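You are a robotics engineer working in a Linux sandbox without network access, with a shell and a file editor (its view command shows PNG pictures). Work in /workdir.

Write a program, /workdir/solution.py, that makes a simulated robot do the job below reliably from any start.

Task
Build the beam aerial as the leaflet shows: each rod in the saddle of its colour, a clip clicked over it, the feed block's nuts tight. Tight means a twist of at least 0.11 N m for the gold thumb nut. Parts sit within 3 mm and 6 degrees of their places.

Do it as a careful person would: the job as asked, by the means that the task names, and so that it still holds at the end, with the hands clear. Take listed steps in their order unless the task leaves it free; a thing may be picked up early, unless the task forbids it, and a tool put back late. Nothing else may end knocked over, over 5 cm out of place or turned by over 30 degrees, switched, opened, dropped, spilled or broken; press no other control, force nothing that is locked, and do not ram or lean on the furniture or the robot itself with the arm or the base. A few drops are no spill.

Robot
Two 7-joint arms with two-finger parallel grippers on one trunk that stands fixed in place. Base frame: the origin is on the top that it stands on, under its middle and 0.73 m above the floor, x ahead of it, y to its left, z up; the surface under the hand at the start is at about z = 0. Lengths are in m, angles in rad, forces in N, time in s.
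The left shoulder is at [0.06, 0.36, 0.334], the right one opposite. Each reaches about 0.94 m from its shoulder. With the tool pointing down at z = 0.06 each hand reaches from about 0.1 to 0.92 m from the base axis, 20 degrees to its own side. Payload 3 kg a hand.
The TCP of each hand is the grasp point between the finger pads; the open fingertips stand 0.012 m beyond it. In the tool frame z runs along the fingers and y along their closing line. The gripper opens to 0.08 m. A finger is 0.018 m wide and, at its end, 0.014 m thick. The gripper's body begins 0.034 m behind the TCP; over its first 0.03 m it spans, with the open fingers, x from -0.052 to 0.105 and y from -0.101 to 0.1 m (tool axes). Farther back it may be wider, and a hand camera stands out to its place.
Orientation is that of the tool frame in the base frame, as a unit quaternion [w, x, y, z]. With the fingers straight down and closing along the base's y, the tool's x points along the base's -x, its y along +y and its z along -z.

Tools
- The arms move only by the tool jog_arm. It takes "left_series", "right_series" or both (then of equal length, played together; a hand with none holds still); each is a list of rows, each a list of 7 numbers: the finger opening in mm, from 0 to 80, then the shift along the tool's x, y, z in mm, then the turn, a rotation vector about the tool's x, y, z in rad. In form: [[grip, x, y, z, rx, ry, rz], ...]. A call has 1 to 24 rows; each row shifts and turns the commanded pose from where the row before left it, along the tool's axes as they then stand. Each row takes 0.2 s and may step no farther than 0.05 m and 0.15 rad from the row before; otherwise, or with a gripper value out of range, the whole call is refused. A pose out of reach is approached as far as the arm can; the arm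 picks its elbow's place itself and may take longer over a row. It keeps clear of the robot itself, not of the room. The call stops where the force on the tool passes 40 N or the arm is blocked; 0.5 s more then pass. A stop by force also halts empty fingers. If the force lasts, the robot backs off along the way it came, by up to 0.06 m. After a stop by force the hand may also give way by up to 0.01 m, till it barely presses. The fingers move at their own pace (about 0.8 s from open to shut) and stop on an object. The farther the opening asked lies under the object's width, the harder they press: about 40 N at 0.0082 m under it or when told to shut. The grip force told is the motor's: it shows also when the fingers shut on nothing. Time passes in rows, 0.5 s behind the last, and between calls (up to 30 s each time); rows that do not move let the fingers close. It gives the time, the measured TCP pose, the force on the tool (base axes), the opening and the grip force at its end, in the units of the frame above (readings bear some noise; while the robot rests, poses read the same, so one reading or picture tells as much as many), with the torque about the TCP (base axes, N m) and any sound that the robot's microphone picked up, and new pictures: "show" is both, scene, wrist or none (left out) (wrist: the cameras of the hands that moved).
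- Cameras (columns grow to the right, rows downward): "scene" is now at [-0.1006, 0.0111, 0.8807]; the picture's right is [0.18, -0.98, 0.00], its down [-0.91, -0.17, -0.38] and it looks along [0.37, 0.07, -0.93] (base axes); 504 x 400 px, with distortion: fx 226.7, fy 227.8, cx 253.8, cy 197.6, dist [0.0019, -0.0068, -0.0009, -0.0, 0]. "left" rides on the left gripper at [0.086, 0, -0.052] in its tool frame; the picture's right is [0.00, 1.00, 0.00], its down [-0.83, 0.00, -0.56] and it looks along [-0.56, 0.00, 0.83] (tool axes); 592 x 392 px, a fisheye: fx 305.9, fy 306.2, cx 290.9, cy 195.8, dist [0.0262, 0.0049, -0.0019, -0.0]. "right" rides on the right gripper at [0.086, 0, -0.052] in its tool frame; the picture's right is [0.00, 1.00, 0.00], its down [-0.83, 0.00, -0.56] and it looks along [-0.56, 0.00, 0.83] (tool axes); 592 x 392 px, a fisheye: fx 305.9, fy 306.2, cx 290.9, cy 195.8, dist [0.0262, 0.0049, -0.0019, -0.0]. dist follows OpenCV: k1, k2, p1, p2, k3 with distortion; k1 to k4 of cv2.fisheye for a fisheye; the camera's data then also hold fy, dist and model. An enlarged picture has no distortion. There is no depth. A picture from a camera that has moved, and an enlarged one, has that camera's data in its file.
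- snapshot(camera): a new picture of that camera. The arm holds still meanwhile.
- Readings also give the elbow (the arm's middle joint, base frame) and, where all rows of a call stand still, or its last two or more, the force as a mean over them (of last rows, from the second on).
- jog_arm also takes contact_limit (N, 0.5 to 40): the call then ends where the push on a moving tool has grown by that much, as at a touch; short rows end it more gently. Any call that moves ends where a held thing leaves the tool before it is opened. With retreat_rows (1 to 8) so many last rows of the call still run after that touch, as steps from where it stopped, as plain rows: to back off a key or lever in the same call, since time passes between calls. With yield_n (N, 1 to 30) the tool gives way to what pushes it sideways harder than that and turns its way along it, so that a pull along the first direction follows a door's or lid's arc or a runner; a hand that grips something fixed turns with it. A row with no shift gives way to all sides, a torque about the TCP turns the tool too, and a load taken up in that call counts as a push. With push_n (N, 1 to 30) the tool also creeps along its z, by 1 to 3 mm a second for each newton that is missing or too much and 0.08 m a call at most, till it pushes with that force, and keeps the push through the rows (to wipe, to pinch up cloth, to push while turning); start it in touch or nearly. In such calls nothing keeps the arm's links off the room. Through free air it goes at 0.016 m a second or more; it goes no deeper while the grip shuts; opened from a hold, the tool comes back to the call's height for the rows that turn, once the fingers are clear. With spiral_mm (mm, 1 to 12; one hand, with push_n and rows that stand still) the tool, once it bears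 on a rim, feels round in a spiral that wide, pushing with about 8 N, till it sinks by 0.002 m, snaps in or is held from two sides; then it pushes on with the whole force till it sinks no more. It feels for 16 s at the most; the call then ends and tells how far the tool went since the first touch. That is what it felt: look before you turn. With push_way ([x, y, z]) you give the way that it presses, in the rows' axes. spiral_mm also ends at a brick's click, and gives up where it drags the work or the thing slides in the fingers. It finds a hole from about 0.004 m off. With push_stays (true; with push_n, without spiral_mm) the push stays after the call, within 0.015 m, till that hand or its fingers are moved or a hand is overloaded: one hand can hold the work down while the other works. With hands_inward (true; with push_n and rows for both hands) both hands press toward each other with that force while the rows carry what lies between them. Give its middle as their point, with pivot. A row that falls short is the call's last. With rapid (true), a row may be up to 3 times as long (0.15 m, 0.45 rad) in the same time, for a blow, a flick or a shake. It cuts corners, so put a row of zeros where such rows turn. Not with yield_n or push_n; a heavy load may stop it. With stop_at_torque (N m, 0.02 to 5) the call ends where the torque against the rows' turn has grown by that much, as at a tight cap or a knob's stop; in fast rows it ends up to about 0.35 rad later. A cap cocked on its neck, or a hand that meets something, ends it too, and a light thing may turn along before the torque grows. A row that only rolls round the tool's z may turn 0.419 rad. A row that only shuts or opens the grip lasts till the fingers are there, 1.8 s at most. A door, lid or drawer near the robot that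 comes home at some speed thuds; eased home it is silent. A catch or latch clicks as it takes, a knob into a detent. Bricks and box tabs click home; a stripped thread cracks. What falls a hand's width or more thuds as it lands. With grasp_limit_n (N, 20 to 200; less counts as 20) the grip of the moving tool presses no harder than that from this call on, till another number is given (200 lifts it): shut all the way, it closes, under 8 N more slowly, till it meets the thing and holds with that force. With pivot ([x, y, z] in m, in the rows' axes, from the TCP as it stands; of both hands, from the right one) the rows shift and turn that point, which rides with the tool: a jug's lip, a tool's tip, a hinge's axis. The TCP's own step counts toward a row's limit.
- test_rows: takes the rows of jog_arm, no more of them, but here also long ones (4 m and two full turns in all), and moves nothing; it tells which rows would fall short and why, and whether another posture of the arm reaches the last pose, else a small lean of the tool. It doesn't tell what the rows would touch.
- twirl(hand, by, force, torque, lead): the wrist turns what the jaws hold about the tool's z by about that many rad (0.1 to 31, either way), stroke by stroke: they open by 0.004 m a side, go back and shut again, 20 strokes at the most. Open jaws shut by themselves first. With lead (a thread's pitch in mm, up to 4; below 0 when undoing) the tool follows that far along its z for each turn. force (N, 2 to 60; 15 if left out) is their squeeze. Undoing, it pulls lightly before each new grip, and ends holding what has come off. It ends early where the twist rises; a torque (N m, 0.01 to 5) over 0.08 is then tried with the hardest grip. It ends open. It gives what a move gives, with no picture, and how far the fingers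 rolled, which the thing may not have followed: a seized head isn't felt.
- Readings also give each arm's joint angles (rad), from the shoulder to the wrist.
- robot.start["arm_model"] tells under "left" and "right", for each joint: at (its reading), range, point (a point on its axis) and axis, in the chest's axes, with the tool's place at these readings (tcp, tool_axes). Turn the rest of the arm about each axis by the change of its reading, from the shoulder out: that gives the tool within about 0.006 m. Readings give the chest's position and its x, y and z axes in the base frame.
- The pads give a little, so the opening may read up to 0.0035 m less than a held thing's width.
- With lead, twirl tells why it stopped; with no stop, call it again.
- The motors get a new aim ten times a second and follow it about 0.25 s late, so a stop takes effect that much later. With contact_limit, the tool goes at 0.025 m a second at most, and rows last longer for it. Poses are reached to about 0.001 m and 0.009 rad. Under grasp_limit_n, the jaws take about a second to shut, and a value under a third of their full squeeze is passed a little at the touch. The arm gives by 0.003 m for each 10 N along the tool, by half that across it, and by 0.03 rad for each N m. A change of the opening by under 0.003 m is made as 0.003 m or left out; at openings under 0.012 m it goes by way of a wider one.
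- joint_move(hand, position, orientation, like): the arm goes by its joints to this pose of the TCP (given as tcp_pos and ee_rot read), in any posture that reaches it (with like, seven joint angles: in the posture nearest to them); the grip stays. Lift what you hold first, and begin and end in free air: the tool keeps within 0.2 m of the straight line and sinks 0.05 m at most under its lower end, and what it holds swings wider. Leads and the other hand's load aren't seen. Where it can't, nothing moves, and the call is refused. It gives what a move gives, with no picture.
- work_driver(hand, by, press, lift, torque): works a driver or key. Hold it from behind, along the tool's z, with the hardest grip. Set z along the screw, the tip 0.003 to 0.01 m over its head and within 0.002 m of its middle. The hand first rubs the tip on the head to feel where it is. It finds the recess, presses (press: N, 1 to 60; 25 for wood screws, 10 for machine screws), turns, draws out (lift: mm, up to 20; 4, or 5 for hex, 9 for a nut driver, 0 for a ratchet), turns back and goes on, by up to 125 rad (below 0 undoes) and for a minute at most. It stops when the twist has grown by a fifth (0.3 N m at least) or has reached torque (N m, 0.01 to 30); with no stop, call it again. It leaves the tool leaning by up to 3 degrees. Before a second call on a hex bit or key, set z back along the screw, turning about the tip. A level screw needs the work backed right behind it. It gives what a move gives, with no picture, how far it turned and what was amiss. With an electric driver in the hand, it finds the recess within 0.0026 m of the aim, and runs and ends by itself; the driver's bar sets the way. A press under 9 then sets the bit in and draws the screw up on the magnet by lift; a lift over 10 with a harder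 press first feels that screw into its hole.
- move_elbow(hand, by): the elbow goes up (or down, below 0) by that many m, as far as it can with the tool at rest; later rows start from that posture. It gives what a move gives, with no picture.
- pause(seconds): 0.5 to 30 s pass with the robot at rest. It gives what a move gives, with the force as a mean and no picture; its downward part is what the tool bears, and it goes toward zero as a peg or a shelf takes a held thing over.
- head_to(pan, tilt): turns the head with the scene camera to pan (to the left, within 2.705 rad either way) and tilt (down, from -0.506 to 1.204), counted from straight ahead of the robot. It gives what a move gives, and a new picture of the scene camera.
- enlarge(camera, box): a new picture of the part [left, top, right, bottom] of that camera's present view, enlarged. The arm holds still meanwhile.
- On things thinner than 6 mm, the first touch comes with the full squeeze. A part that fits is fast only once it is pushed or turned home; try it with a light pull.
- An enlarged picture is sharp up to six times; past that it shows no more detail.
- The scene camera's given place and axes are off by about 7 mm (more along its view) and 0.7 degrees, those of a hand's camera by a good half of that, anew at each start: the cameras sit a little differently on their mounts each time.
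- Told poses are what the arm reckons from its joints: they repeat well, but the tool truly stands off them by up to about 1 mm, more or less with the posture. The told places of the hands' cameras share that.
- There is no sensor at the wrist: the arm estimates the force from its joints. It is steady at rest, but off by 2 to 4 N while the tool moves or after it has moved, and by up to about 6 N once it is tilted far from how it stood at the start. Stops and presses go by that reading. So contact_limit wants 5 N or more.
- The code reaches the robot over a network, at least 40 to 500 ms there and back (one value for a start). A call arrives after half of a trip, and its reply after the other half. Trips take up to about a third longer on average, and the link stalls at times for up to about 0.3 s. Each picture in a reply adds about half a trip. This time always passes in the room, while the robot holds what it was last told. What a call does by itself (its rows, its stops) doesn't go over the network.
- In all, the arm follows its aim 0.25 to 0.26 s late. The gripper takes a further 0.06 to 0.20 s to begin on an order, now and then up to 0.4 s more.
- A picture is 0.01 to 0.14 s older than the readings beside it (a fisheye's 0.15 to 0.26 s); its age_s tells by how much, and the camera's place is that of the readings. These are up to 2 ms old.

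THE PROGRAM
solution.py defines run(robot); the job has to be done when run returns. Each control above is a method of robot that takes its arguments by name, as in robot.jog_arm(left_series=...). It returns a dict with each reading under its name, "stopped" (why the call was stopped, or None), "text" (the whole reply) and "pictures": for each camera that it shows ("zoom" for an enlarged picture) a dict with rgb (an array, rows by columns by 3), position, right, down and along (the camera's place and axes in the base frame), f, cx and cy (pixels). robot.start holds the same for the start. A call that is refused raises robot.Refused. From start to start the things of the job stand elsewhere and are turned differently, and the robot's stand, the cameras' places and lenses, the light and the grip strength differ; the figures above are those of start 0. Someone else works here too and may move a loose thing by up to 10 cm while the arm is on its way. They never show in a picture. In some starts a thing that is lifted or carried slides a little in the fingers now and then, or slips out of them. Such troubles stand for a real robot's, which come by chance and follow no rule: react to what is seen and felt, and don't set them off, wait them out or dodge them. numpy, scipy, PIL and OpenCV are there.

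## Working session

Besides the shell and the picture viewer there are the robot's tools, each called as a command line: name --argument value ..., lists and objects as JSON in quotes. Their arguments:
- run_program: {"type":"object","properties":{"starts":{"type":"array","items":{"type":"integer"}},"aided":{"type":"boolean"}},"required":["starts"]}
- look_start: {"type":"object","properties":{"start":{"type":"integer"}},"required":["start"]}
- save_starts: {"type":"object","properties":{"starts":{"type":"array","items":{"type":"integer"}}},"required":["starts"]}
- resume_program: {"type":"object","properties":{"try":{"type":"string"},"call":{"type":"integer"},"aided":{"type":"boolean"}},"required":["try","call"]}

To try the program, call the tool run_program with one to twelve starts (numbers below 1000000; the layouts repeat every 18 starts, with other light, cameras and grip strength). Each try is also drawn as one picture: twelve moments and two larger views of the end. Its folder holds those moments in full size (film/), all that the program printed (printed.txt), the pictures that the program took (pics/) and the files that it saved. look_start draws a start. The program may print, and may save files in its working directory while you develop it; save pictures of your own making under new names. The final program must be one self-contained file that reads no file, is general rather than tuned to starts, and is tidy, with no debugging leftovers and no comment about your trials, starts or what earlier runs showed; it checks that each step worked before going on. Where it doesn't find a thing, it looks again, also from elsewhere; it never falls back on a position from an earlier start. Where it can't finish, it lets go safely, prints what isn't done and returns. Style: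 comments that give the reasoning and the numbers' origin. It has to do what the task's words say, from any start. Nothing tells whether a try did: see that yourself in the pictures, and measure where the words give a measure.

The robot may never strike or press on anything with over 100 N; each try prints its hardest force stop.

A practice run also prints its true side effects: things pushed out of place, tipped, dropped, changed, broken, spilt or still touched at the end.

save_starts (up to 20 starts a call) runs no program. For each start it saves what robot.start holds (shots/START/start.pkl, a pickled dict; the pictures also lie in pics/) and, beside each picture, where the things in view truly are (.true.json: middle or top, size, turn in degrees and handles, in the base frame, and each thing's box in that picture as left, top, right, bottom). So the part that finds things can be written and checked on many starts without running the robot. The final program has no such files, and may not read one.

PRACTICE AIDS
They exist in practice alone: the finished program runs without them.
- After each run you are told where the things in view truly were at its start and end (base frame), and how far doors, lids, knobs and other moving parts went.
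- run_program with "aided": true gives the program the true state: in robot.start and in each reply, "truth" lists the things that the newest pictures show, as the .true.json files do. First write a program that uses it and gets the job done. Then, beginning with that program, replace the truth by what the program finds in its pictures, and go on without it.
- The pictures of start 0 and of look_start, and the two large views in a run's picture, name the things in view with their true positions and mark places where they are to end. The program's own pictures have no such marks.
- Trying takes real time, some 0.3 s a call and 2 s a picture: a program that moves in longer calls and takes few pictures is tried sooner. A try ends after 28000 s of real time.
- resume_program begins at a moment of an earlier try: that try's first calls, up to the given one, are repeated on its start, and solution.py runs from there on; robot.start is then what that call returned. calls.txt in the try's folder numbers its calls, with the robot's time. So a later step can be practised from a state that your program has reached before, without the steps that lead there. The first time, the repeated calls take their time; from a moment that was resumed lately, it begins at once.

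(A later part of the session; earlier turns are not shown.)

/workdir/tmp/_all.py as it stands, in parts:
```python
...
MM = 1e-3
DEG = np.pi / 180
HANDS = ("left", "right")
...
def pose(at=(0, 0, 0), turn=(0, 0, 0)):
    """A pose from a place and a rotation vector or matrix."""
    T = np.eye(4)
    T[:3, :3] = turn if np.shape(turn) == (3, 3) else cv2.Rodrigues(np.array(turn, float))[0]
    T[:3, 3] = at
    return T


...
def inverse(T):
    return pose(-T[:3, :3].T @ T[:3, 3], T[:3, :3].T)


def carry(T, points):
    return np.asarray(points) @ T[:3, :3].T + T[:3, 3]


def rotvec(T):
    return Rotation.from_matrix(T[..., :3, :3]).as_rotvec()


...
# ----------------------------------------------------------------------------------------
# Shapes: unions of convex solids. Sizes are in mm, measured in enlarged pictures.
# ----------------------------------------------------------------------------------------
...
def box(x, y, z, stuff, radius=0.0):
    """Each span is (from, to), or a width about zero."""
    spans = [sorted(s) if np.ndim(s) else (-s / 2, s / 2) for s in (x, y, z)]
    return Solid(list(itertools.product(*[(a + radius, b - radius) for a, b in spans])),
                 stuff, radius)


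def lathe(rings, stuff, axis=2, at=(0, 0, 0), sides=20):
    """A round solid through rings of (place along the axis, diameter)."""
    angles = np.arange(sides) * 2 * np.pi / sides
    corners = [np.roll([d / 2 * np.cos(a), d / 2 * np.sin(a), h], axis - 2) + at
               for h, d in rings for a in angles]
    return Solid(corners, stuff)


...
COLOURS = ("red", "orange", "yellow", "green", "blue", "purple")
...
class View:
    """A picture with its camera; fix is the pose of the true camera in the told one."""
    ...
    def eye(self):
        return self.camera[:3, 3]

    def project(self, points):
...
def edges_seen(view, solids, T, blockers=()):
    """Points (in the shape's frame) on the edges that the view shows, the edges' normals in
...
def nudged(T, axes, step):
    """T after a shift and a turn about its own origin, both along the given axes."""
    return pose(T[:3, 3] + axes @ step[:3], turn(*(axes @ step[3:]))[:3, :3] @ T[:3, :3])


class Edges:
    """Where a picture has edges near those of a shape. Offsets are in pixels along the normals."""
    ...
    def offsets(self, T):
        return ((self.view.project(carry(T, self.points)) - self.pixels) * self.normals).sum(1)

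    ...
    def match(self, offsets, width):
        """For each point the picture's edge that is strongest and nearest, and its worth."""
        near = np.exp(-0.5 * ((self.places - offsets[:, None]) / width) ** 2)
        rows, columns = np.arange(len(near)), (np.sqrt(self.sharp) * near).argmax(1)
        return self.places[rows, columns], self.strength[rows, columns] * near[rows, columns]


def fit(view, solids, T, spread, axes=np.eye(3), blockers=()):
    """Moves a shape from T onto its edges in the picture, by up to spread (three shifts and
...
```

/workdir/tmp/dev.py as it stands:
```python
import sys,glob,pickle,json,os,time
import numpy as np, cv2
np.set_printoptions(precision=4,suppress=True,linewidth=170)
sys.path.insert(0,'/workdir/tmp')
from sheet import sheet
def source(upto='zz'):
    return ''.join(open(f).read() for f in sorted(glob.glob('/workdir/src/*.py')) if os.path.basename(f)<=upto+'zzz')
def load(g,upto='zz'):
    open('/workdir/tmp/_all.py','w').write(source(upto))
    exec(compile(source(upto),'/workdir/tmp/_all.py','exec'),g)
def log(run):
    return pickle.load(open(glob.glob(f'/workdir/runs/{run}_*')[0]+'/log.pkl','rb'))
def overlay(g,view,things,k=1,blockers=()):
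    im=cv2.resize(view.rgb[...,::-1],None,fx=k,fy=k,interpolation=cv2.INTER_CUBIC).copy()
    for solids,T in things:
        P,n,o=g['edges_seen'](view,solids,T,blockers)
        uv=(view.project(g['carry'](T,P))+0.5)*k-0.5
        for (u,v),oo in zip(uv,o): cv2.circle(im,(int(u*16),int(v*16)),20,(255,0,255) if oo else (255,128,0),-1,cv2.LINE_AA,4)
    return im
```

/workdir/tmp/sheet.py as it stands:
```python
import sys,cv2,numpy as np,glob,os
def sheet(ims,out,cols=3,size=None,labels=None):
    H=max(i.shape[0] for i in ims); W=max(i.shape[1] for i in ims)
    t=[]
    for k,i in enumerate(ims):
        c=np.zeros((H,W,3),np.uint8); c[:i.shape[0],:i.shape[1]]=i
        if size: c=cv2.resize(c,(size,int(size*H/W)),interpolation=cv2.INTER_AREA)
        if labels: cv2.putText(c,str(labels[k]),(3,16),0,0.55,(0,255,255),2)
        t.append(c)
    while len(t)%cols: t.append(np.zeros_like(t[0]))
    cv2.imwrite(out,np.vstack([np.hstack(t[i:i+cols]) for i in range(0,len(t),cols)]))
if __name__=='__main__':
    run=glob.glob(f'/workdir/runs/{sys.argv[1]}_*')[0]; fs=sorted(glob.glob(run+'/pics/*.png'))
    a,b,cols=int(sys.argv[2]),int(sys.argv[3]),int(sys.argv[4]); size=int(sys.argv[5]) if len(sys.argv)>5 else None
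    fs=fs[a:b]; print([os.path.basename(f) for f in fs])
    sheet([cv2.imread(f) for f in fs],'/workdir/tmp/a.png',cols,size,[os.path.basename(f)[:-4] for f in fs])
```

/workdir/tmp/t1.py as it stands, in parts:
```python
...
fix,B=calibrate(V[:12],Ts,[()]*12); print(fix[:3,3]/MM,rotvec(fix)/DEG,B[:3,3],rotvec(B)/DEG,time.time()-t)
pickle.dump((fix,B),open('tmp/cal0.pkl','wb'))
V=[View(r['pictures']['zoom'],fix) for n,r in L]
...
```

```bash
cd /workdir; ls src runs; awk '{print}' runs/006_start0/printed.txt | cut -c1-150 | head -24; tail -32 runs/006_start0/calls.txt | head -12
cat > tmp/ba.py <<'E'
from dev import *; load(globals())
from scipy.spatial import cKDTree
import scipy.sparse as sp
D=dict(red=-222,orange=-65,green=65,blue=130,purple=195,seat=-147,deck=54,wall=58,low=36,sw=15.5,sd=14,r=1.5,tw=10,tt=50,tb=30,
       wi=8.2,wo=10.05,ei=12.2,eo=14,po=14.8,pi=9.8,pv=13.1,seatl=34,seatw=14,stud=22,studtop=77,studd=5,e0=-246,e1=219)
def boom(D):
    globals().update({'_'+k:v for k,v in D.items()})
    so=[box((_e0,_e1),2*_tw,(_tb,_tt),'pale',0.8),box((_seat-_seatl,_seat+_seatl),2*_seatw,(_low,_deck),'black',1.5)]
    so+=[lathe([(_deck,_studd),(_studtop-3,_studd),(_studtop,1.4)],'gold',at=(_seat+s*_stud,0,0),sides=12) for s in(-1,1)]
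    for c in COLOURS:
        x=D.get(c,0)
        so+=[box((x-_sw,x+_sw),2*_sd,(_low,_deck),c,1.5)]
        for s in(-1,1):
            so+=[box((x+s*_wi,x+s*_wo),2*_eo,(_deck,_wall),c),box((x-7.4,x+7.4),(s*_ei,s*_eo),(_deck,_wall),c)]
            so+=[box((x+s*_wo,x+s*_po),(t*_pi,t*_pv),(_deck,_wall),c) for t in(-1,1)]
    return so
def sens(view,make,D,T,e,cache):
    out=[]
    for k in D:
        if k not in cache: cache[k]=make({**D,k:D[k]+0.01})
        P,n,o=edges_seen(view,cache[k],T)
        d,i=cKDTree(np.c_[P/MM,n*0.3]).query(np.c_[e.points/MM,e.normals*0.3])
        off=((view.project(carry(T,P[i]))-view.project(carry(T,e.points)))*e.normals).sum(1)/0.01
        out.append(np.where(d<0.03,off,0))
    return np.array(out).T
if __name__=='__main__':
    data=[(r['hand'],r['pictures']['zoom']) for n,r in log('006') if n=='boom']+[('right',r['pictures']['zoom']) for n,r in log('004')[:12]]
    X={h:np.zeros(6) for h in HANDS}; B={h:pose((0.3808,0.008,0),(0,0,-np.pi/2)) for h in HANDS}; S=np.zeros((len(data),6))
    P6=lambda x:pose(x[:3],x[3:])
    for it in range(5):
        so=boom(D); cache={}; A=[];b=[]; nD=len(D); n=24+nD+6*len(data)
        for j,(h,pic) in enumerate(data):
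            v=View(pic,P6(X[h])@P6(S[j]))
            T,q=fit(v,so,B[h],np.array([4*MM,4*MM,3*MM,.5*DEG,.5*DEG,.7*DEG])*(1 if it==0 else 0.4))
            e=Edges(v,so,T,np.eye(3),np.full(6,3e-4),(),most=1500); pl,w=e.match(np.zeros(len(e.points)),2*e.fine)
            r=pl-e.offsets(B[h]); J=np.zeros((len(r),n)); o=12*HANDS.index(h)
            for k in range(6):
                d=np.zeros(6); d[k]=1e-5
                J[:,o+k]=J[:,24+nD+6*j+k]=(e.offsets(v.camera@inverse(v.camera@P6(d))@B[h])-e.offsets(B[h]))/1e-5
                J[:,o+6+k]=(e.offsets(nudged(B[h],np.eye(3),d))-e.offsets(B[h]))/1e-5
            J[:,24:24+nD]=sens(v,boom,D,T,e,cache)
            W=np.sqrt(w*100/len(w))/e.fine; A.append(J*W[:,None]); b.append(r*W)
        sig=np.concatenate([[3*MM]*3+[.4*DEG]*3+[.01,.01,1e-6,1e-4,1e-4,.05]]*2+[[3]*nD]+[[.25*MM]*3+[.03*DEG]*3]*len(data))
        sig[20]=1e-3
        cur=np.concatenate([X['left'],np.zeros(6),X['right'],np.zeros(6),np.zeros(nD),S.ravel()])
        sig[8],sig[20]=1e-3,1e-6
        A.append(np.diag(1/sig)); b.append(-cur/sig)
        A=np.vstack(A)*sig; x=np.linalg.lstsq(A,np.concatenate(b),rcond=None)[0]*sig
        for i,h in enumerate(HANDS): X[h]=X[h]+x[12*i:12*i+6]; B[h]=nudged(B[h],np.eye(3),x[12*i+6:12*i+12])
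        D={k:D[k]+x[24+i] for i,k in enumerate(D)}; S+=x[24+nD:].reshape(-1,6)
        print({k:round(float(v),2) for k,v in D.items()},flush=True)
    for h in HANDS: print(h,X[h][:3]/MM,X[h][3:]/DEG,B[h][:3,3],rotvec(B[h])/DEG)
    print('slack rms',np.sqrt((S**2).mean(0))/np.array([MM]*3+[DEG]*3))
    pickle.dump(({h:P6(X[h]) for h in HANDS},B,D),open('tmp/cal0.pkl','wb'))
E
time python3 tmp/ba.py
```

```text
runs:
002_start1
003_start0
004_start0
005_start0
006_start0

src:
a_head.py
b_shapes.py
c_view.py
d_fit.py
move right [0.35 0.   0.3 ] err [ 0.3 -0.4  0. ] [0.002 0.002 0.   ] F [0.9, 0.6, 1.8] w 0.0801 None t 1.8
move right [ 0.4148 -0.17    0.1374] err [-0.1  -0.7   0.08] [ 0.0034 -0.0037  0.0029] F [0.0, 2.1, -1.3] w 0.0801 None t 3.7
move right [ 0.3495 -0.17    0.1383] err [-0.15  0.2   0.46] [-0.004   0.0001  0.0005] F [3.1, 1.9, -0.4] w 0.0801 None t 7.0
move right [ 0.3774 -0.1792  0.1435] err [-0.43  0.29 -0.43] [-0.0005 -0.0054 -0.0018] F [-0.9, 1.7, -0.2] w 0.0801 None t 11.0
move right [ 0.3774 -0.1608  0.1435] err [ 0.67 -0.39 -0.33] [ 0.0045  0.004  -0.001 ] F [1.5, 0.5, 1.1] w 0.0801 None t 16.7
move right [ 0.4148 -0.06    0.1374] err [-0.4   0.5   0.38] [ 0.0019 -0.0037  0.0005] F [-1.4, -0.2, -0.4] w 0.0801 None t 20.7
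move right [ 0.3495 -0.06    0.1383] err [-0.25  0.    0.26] [0.0067 0.0103 0.0052] F [0.0, 0.4, 2.5] w 0.0801 None t 24.0
move right [ 0.3774 -0.0692  0.1435] err [ 0.17 -0.31  0.17] [0.0094 0.0014 0.0026] F [0.1, 1.0, 0.3] w 0.0801 None t 27.9
move right [ 0.3774 -0.0508  0.1435] err [-0.43 -0.39  0.07] [-0.0016  0.0057 -0.0026] F [1.6, -0.3, 0.0] w 0.0801 None t 33.6
move right [0.4148 0.06   0.1374] err [0.5  0.   0.18] [-0.0005  0.0026  0.0019] F [-1.4, -0.7, -1.4] w 0.0801 None t 37.8
move right [0.3495 0.06   0.1383] err [-0.25  0.3  -0.14] [0.     0.0001 0.    ] F [1.0, -0.6, 0.3] w 0.0801 None t 41.1
move right [0.3774 0.0508 0.1435] err [-0.03 -0.01 -0.23] [0.001 0.003 0.001] F [-0.7, 0.6, 0.3] w 0.0801 None t 44.9
move right [0.3774 0.0692 0.1435] err [-0.13 -0.39 -0.03] [-0.0038  0.0024 -0.001 ] F [-0.1, -1.2, -0.8] w 0.0801 None t 50.5
move right [0.4148 0.19   0.1374] err [ 0.4  -0.1   0.58] [-0.0039  0.0021 -0.001 ] F [-0.9, -0.8, -0.8] w 0.0801 None t 54.5
move right [0.3495 0.19   0.1383] err [-0.35 -0.5   0.26] [ 0.0017  0.0021 -0.0022] F [-0.6, 1.1, 0.1] w 0.0801 None t 57.8
move right [0.3774 0.1808 0.1435] err [-0.03 -0.41 -0.43] [-0.0023  0.0007  0.0054] F [-0.1, -0.6, 0.4] w 0.0801 None t 61.8
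move right [0.3383 0.     0.2635] err [-0.    0.9  -0.16] [ 0.0028  0.001  -0.0078] F [1.0, 1.4, 1.7] w 0.0801 None t 65.6
move right [0.4779 0.117  0.1156] err [-0.15 -0.4  -0.73] [-0.0019 -0.0056 -0.0006] F [-0.4, 0.2, -0.9] w 0.0801 None t 68.9
move right [0.436  0.1016 0.1224] err [0.11 0.25 0.4 ] [-0.0047  0.0026  0.0091] F [0.2, -1.0, 0.9] w 0.0801 None t 73.3
move right [0.2367 0.     0.2102] err [-0.41 -0.1  -0.26] [ 0.0042 -0.0006 -0.0038] F [0.0, -0.5, 0.7] w 0.0801 None t 78.0
move right [ 0.3079 -0.014   0.0766] err [0.35 0.   0.47] [-0.0012 -0.0012  0.0038] F [-1.9, -1.0, 1.4] w 0.0801 None t 80.5
move right [ 0.2459 -0.014   0.0858] err [-0.23  0.1   0.36] [ 0.0016  0.0077 -0.0042] F [0.4, -0.4, 0.3] w 0.0801 None t 84.2
move right [ 0.2651 -0.0262  0.0875] err [ 0.46  0.17 -0.36] [ 0.005  -0.0022  0.0011] F [1.4, -0.1, 1.1] w 0.0801 None t 88.8
move right [ 0.2627 -0.0022  0.0875] err [-0.14 -0.06 -0.06] [-0.0055  0.0024  0.0053] F [1.1, -0.2, 1.0] w 0.0801 None t 95.4
80 104.9 s enlarge
81 105.3 s enlarge
82 108.3 s jog_arm
83 109.2 s jog_arm
84 109.4 s enlarge
85 109.8 s enlarge
86 110.9 s jog_arm
87 112.8 s jog_arm
88 114.7 s jog_arm
89 115.7 s jog_arm
90 115.9 s enlarge
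91 118.0 s jog_arm
{'red': -224.15, 'orange': -65.84, 'green': 66.1, 'blue': 132.37, 'purple': 198.49, 'seat': -148.37, 'deck': 54.98, 'wall': 59.31, 'low': 37.76, 'sw': 15.78, 'sd': 14.32, 'r': 1.5, 'tw': 10.11, 'tt': 51.15, 'tb': 31.18, 'wi': 8.44, 'wo': 10.13, 'ei': 12.53, 'eo': 14.19, 'po': 15.09, 'pi': 9.99, 'pv': 13.19, 'seatl': 34.44, 'seatw': 14.31, 'stud': 22.11, 'studtop': 78.46, 'studd': 4.9, 'e0': -248.3, 'e1': 222.03}
{'red': -224.32, 'orange': -66.0, 'green': 66.34, 'blue': 132.95, 'purple': 199.39, 'seat': -148.31, 'deck': 54.24, 'wall': 58.88, 'low': 37.9, 'sw': 15.86, 'sd': 14.43, 'r': 1.5, 'tw': 10.12, 'tt': 50.66, 'tb': 30.81, 'wi': 8.6, 'wo': 10.09, 'ei': 12.67, 'eo': 14.2, 'po': 15.13, 'pi': 10.01, 'pv': 13.14, 'seatl': 34.63, 'seatw': 14.52, 'stud': 22.12, 'studtop': 78.01, 'studd': 4.84, 'e0': -248.24, 'e1': 222.78}
{'red': -224.17, 'orange': -66.04, 'green': 66.43, 'blue': 133.25, 'purple': 199.74, 'seat': -148.09, 'deck': 53.8, 'wall': 58.69, 'low': 38.15, 'sw': 15.87, 'sd': 14.49, 'r': 1.5, 'tw': 10.11, 'tt': 50.42, 'tb': 30.72, 'wi': 8.69, 'wo': 10.05, 'ei': 12.7, 'eo': 14.18, 'po': 15.12, 'pi': 10.0, 'pv': 13.11, 'seatl': 34.72, 'seatw': 14.65, 'stud': 22.09, 'studtop': 77.8, 'studd': 4.81, 'e0': -247.74, 'e1': 222.85}
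{'red': -224.24, 'orange': -66.15, 'green': 66.63, 'blue': 133.65, 'purple': 200.35, 'seat': -147.95, 'deck': 53.51, 'wall': 58.63, 'low': 38.23, 'sw': 15.88, 'sd': 14.53, 'r': 1.5, 'tw': 10.12, 'tt': 50.3, 'tb': 30.69, 'wi': 8.74, 'wo': 10.04, 'ei': 12.73, 'eo': 14.18, 'po': 15.14, 'pi': 10.0, 'pv': 13.1, 'seatl': 34.81, 'seatw': 14.74, 'stud': 22.09, 'studtop': 77.73, 'studd': 4.8, 'e0': -247.57, 'e1': 223.38}
{'red': -224.3, 'orange': -66.19, 'green': 66.72, 'blue': 133.77, 'purple': 200.68, 'seat': -147.82, 'deck': 53.18, 'wall': 58.49, 'low': 38.24, 'sw': 15.88, 'sd': 14.57, 'r': 1.5, 'tw': 10.12, 'tt': 50.14, 'tb': 30.58, 'wi': 8.75, 'wo': 10.03, 'ei': 12.75, 'eo': 14.17, 'po': 15.13, 'pi': 9.99, 'pv': 13.1, 'seatl': 34.85, 'seatw': 14.86, 'stud': 22.09, 'studtop': 77.63, 'studd': 4.79, 'e0': -247.52, 'e1': 223.57}
left [ 2.0409 -4.5983  2.4743] [-0.3134 -0.1351 -0.0374] [ 0.3811  0.0087 -0.0024] [  0.021    0.0209 -90.0334]
right [-1.7755  1.0776 -0.7542] [ 0.3905 -0.1283 -0.0403] [ 0.3807  0.007  -0.    ] [ -0.0128  -0.0186 -89.9966]
slack rms [0.7472 0.3144 0.4357 0.0152 0.0346 0.0179]
real	1m3.098s
user	1m25.854s
sys	0m1.427s
```

```bash
cd /workdir; python3 - <<'E'
s=open('tmp/ba.py').read()
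s=s.replace("    X={h:np.zeros(6)","    D.update(pickle.load(open('tmp/cal0.pkl','rb'))[2])\n    X={h:np.zeros(6)")
s=s.replace("range(5)","range(8)").replace("2*e.fine)","(4 if it<5 else 2)*e.fine)").replace("np.full(6,3e-4)","np.array([6e-4]*3+[1e-4]*3)")
s+='''    for j,(h,pic) in enumerate(data): print(j,h,pic['position'],pic['along'],(View(pic).told[:3,:3]@S[j,:3])/MM)
    so=boom(D)
    sheet([overlay(globals(),View(data[j][1],P6(X[data[j][0]])@P6(S[j])),[(so,B[data[j][0]])],1.4) for j in (0,1,12,13)],'tmp/a.png',2)
'''
open('tmp/ba.py','w').write(s)
E
python3 tmp/ba.py | tail -42
```

```text
{'red': -225.41, 'orange': -66.8, 'green': 66.98, 'blue': 134.1, 'purple': 201.22, 'seat': -147.39, 'deck': 52.37, 'wall': 58.26, 'low': 38.18, 'sw': 16.06, 'sd': 14.65, 'r': 1.5, 'tw': 10.17, 'tt': 49.81, 'tb': 30.32, 'wi': 8.83, 'wo': 9.99, 'ei': 12.88, 'eo': 14.23, 'po': 15.18, 'pi': 9.96, 'pv': 13.17, 'seatl': 35.09, 'seatw': 15.14, 'stud': 22.14, 'studtop': 77.51, 'studd': 4.71, 'e0': -247.14, 'e1': 223.23}
{'red': -225.43, 'orange': -66.89, 'green': 67.09, 'blue': 134.16, 'purple': 201.27, 'seat': -147.38, 'deck': 52.3, 'wall': 58.25, 'low': 38.14, 'sw': 16.09, 'sd': 14.63, 'r': 1.5, 'tw': 10.16, 'tt': 49.77, 'tb': 30.27, 'wi': 8.8, 'wo': 10.03, 'ei': 12.82, 'eo': 14.2, 'po': 15.14, 'pi': 9.97, 'pv': 13.14, 'seatl': 35.07, 'seatw': 15.13, 'stud': 22.13, 'studtop': 77.42, 'studd': 4.7, 'e0': -246.98, 'e1': 223.24}
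{'red': -225.53, 'orange': -66.98, 'green': 67.15, 'blue': 134.18, 'purple': 201.27, 'seat': -147.39, 'deck': 52.24, 'wall': 58.25, 'low': 38.13, 'sw': 16.11, 'sd': 14.61, 'r': 1.5, 'tw': 10.15, 'tt': 49.74, 'tb': 30.27, 'wi': 8.78, 'wo': 10.04, 'ei': 12.79, 'eo': 14.18, 'po': 15.12, 'pi': 9.97, 'pv': 13.13, 'seatl': 35.05, 'seatw': 15.12, 'stud': 22.12, 'studtop': 77.36, 'studd': 4.69, 'e0': -246.94, 'e1': 223.22}
left [-0.1601 -6.5673  8.7869] [-0.4014  0.1298  0.0067] [ 0.3798  0.0073 -0.0018] [  0.0353   0.0127 -89.968 ]
right [-1.7112  1.2354 -0.8969] [ 0.5138 -0.1548 -0.0728] [ 0.3806  0.0071 -0.    ] [ -0.0227  -0.0345 -89.9903]
slack rms [0.3544 0.2902 0.2417 0.0154 0.0164 0.0161]
0 right [ 0.3638 -0.1715  0.2248] [ 0.0977  0.0012 -0.9952] [-0.0217 -0.2115 -0.157 ]
1 right [ 0.2536 -0.1707  0.1675] [ 0.7486 -0.0014 -0.663 ] [ 0.0035 -0.1967 -0.1689]
2 right [ 0.3457 -0.2603  0.1952] [ 0.2066  0.5213 -0.828 ] [-0.2498  0.0127  0.0135]
3 right [ 0.3463 -0.0814  0.1944] [ 0.2119 -0.5275 -0.8227] [-0.0229 -0.2709  0.0463]
4 right [ 0.3638 -0.0606  0.2249] [ 0.0965  0.0002 -0.9953] [ 0.068  -0.2287 -0.2593]
5 right [ 0.2537 -0.0619  0.1665] [ 0.7539  0.0085 -0.657 ] [-0.0109 -0.2562 -0.1092]
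6 right [ 0.3468 -0.1509  0.1951] [ 0.2004  0.5287 -0.8249] [-0.1503 -0.2878 -0.05  ]
7 right [0.3459 0.0285 0.1947] [ 0.2061 -0.5311 -0.8218] [-0.0033 -0.1012 -0.1485]
8 right [0.3645 0.0586 0.2241] [ 0.1044  0.0018 -0.9946] [-0.1307  0.1461 -0.1965]
9 right [0.2537 0.0588 0.1675] [ 0.7494  0.0001 -0.6621] [-0.1662 -0.077  -0.3262]
10 right [ 0.3463 -0.0309  0.1947] [ 0.2083  0.5266 -0.8242] [ 0.0496  0.137  -0.1316]
11 right [0.346  0.1489 0.1947] [ 0.2061 -0.5288 -0.8234] [-0.0002 -0.1594  0.1347]
12 right [0.3641 0.1897 0.2244] [ 0.1018 -0.0041 -0.9948] [0.1301 0.4261 0.2474]
13 right [0.2525 0.1896 0.1672] [ 0.7519  0.0018 -0.6593] [-0.0046  0.277  -0.1968]
14 right [0.3469 0.0987 0.1948] [ 0.2049  0.5273 -0.8246] [0.1561 0.1557 0.0156]
15 right [0.2643 0.0001 0.3311] [ 0.3906 -0.001  -0.9206] [ 0.1925 -0.0437  0.1025]
16 left [0.3628 0.1884 0.2229] [ 0.1014 -0.0019 -0.9949] [-0.0312 -0.9583 -0.0473]
17 left [0.253  0.1895 0.1668] [ 0.7461 -0.0058 -0.6658] [-0.0391 -1.2947  0.0078]
18 left [0.3127 0.1194 0.1941] [ 0.3939  0.4067 -0.8243] [-0.2     0.5382  0.1721]
19 left [0.3649 0.2841 0.1937] [ 0.0919 -0.5561 -0.826 ] [ 0.2719 -0.8242  0.6808]
20 left [ 0.3621 -0.001   0.2229] [ 0.1051 -0.002  -0.9945] [-0.2178  0.4883 -0.1937]
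21 left [ 0.2532 -0.0019  0.1663] [ 0.7477  0.0055 -0.664 ] [ 0.0029  0.2986 -0.4489]
22 left [ 0.3127 -0.0703  0.1934] [ 0.3966  0.4048 -0.8239] [-0.0334  0.486  -0.4355]
23 left [0.3633 0.0939 0.1932] [ 0.0997 -0.5585 -0.8235] [0.2448 1.2537 0.2601]
24 right [0.3848 0.0035 0.2293] [-0.0009  0.0014 -1.    ] [-0.0374  0.2771  0.2644]
25 right [0.2946 0.0042 0.2021] [ 0.5627  0.0002 -0.8267] [ 0.0973 -0.1165  0.2819]
26 right [0.2947 0.0042 0.2021] [ 0.562  -0.     -0.8272] [ 0.0563 -0.0927 -0.0679]
27 right [0.2503 0.0038 0.1564] [ 0.8407 -0.0008 -0.5415] [ 0.1228 -0.0453  0.1356]
28 right [ 0.3855 -0.0865  0.2017] [-0.002   0.5662 -0.8243] [0.0307 0.027  0.0027]
29 right [ 0.3853 -0.0865  0.2017] [-0.001   0.5662 -0.8242] [ 0.148   0.1181 -0.1518]
30 right [ 0.3844 -0.1173  0.1758] [ 0.0098  0.7502 -0.6612] [ 0.2364 -0.2091  0.2686]
31 right [0.3523 0.0901 0.2007] [ 0.2019 -0.5323 -0.8221] [-0.2037  0.1998  0.2239]
32 right [0.3522 0.0901 0.2008] [ 0.2027 -0.532  -0.8221] [ 0.0307 -0.2343  0.0353]
33 right [0.3905 0.1378 0.2297] [-0.0084 -0.0033 -1.    ] [-0.2992  0.3322  0.3953]
34 right [0.3    0.1392 0.2013] [ 0.5664  0.0001 -0.8242] [0.2461 0.194  0.0549]
35 right [0.2549 0.1396 0.1557] [ 0.8439 -0.001  -0.5365] [-0.2651  0.2323 -0.2133]
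```

View /workdir/tmp/a.png

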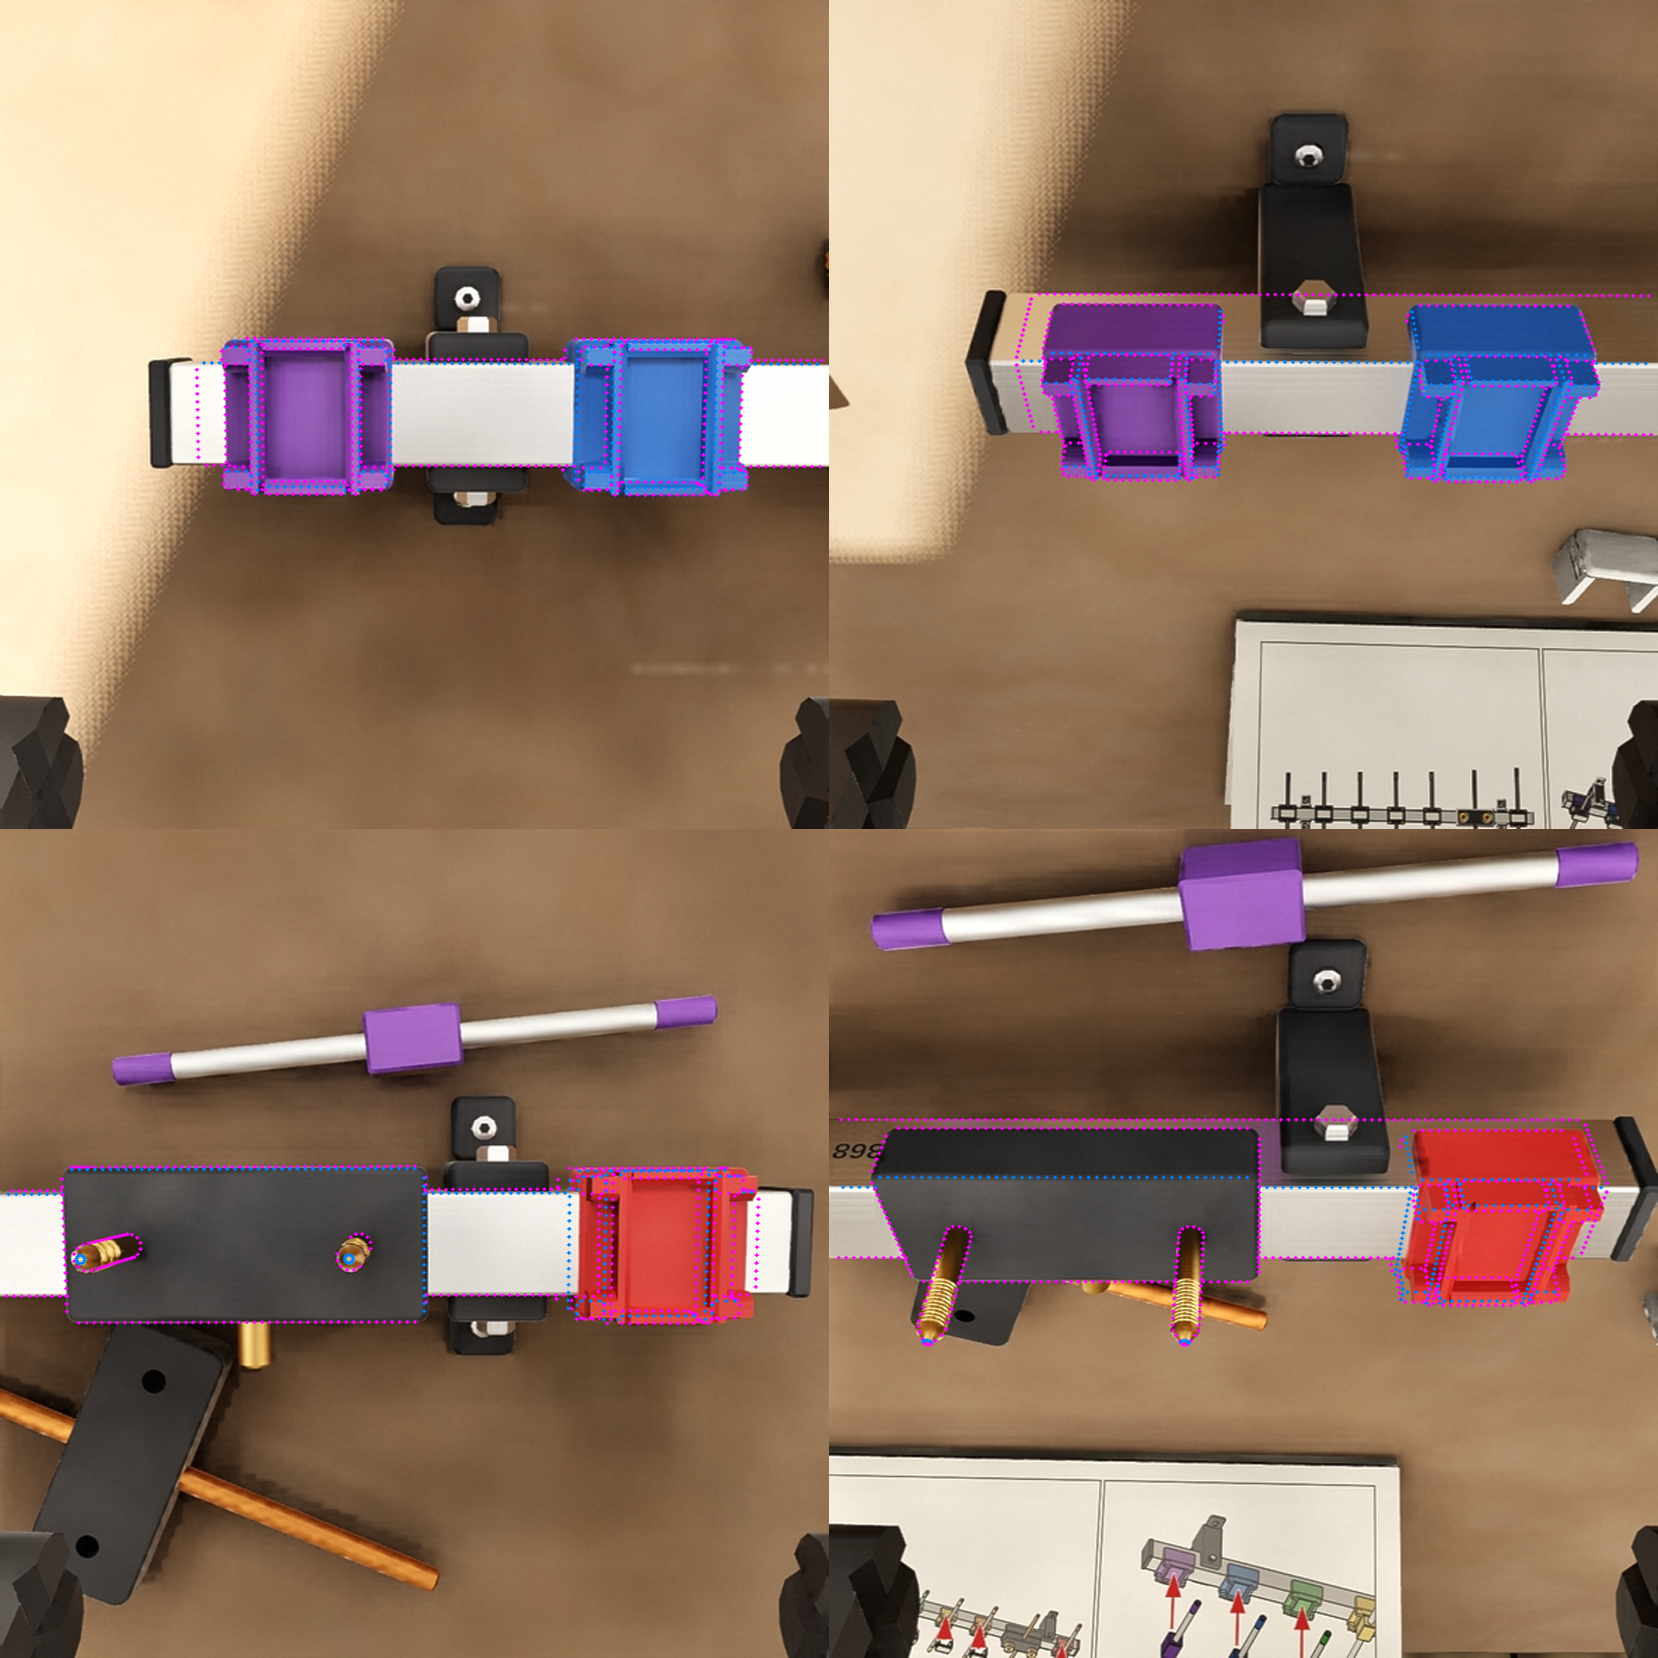

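```bash
cd /workdir; python3 - <<'E'
s=open('tmp/ba.py').read()
s=s.replace("    X={h:np.zeros(6)","    D.update(red=-227.7,e0=-254,e1=228,seatl=35,seatw=15,studd=4.9)\n    X={h:np.zeros(6)")
s=s.replace("range(8)","range(6)").replace("it<5","it<2")
s=s.replace("    for j,(h,pic) in enumerate(data): print(j,h","    for j,(h,pic) in list(enumerate(data))[16:24]: print(j,h")
s=s.replace("(0,1,12,13)","(12,13,18,23)")
open('tmp/ba.py','w').write(s)
E
python3 tmp/ba.py | tail -13
```

```text
{'red': -228.01, 'orange': -67.0, 'green': 66.92, 'blue': 134.05, 'purple': 201.2, 'seat': -147.32, 'deck': 52.21, 'wall': 58.34, 'low': 38.23, 'sw': 16.21, 'sd': 14.64, 'r': 1.5, 'tw': 10.16, 'tt': 49.87, 'tb': 30.3, 'wi': 8.79, 'wo': 10.04, 'ei': 12.8, 'eo': 14.17, 'po': 15.11, 'pi': 9.96, 'pv': 13.13, 'seatl': 35.19, 'seatw': 15.18, 'stud': 22.19, 'studtop': 77.58, 'studd': 4.72, 'e0': -253.36, 'e1': 228.36}
{'red': -227.89, 'orange': -67.02, 'green': 66.92, 'blue': 134.04, 'purple': 201.19, 'seat': -147.3, 'deck': 52.22, 'wall': 58.35, 'low': 38.22, 'sw': 16.2, 'sd': 14.64, 'r': 1.5, 'tw': 10.16, 'tt': 49.87, 'tb': 30.3, 'wi': 8.79, 'wo': 10.04, 'ei': 12.79, 'eo': 14.17, 'po': 15.1, 'pi': 9.97, 'pv': 13.12, 'seatl': 35.18, 'seatw': 15.17, 'stud': 22.18, 'studtop': 77.58, 'studd': 4.71, 'e0': -253.21, 'e1': 228.35}
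left [ 0.9874 -6.0581  8.1649] [-0.6243  0.0901 -0.212 ] [ 0.381   0.0078 -0.0021] [  0.0291   0.0147 -89.7878]
right [-1.7161  1.5455 -1.0791] [ 0.585  -0.1502 -0.0616] [ 0.3806  0.0071 -0.    ] [ -0.019   -0.0269 -90.0021]
slack rms [0.2456 0.7737 0.3656 0.0426 0.0147 0.0193]
16 left [0.3628 0.1884 0.2229] [ 0.1014 -0.0019 -0.9949] [-0.446   0.5605 -0.4884]
17 left [0.253  0.1895 0.1668] [ 0.7461 -0.0058 -0.6658] [-0.0068  0.2955 -1.0586]
18 left [0.3127 0.1194 0.1941] [ 0.3939  0.4067 -0.8243] [ 0.6194 -0.0477 -0.9823]
19 left [0.3649 0.2841 0.1937] [ 0.0919 -0.5561 -0.826 ] [-0.0855 -2.6613  2.997 ]
20 left [ 0.3621 -0.001   0.2229] [ 0.1051 -0.002  -0.9945] [-0.1953 -0.1328 -0.0125]
21 left [ 0.2532 -0.0019  0.1663] [ 0.7477  0.0055 -0.664 ] [-0.5589 -0.2137 -0.4075]
22 left [ 0.3127 -0.0703  0.1934] [ 0.3966  0.4048 -0.8239] [0.3111 0.0488 0.5952]
23 left [0.3633 0.0939 0.1932] [ 0.0997 -0.5585 -0.8235] [ 0.3388  2.1152 -0.6549]
```

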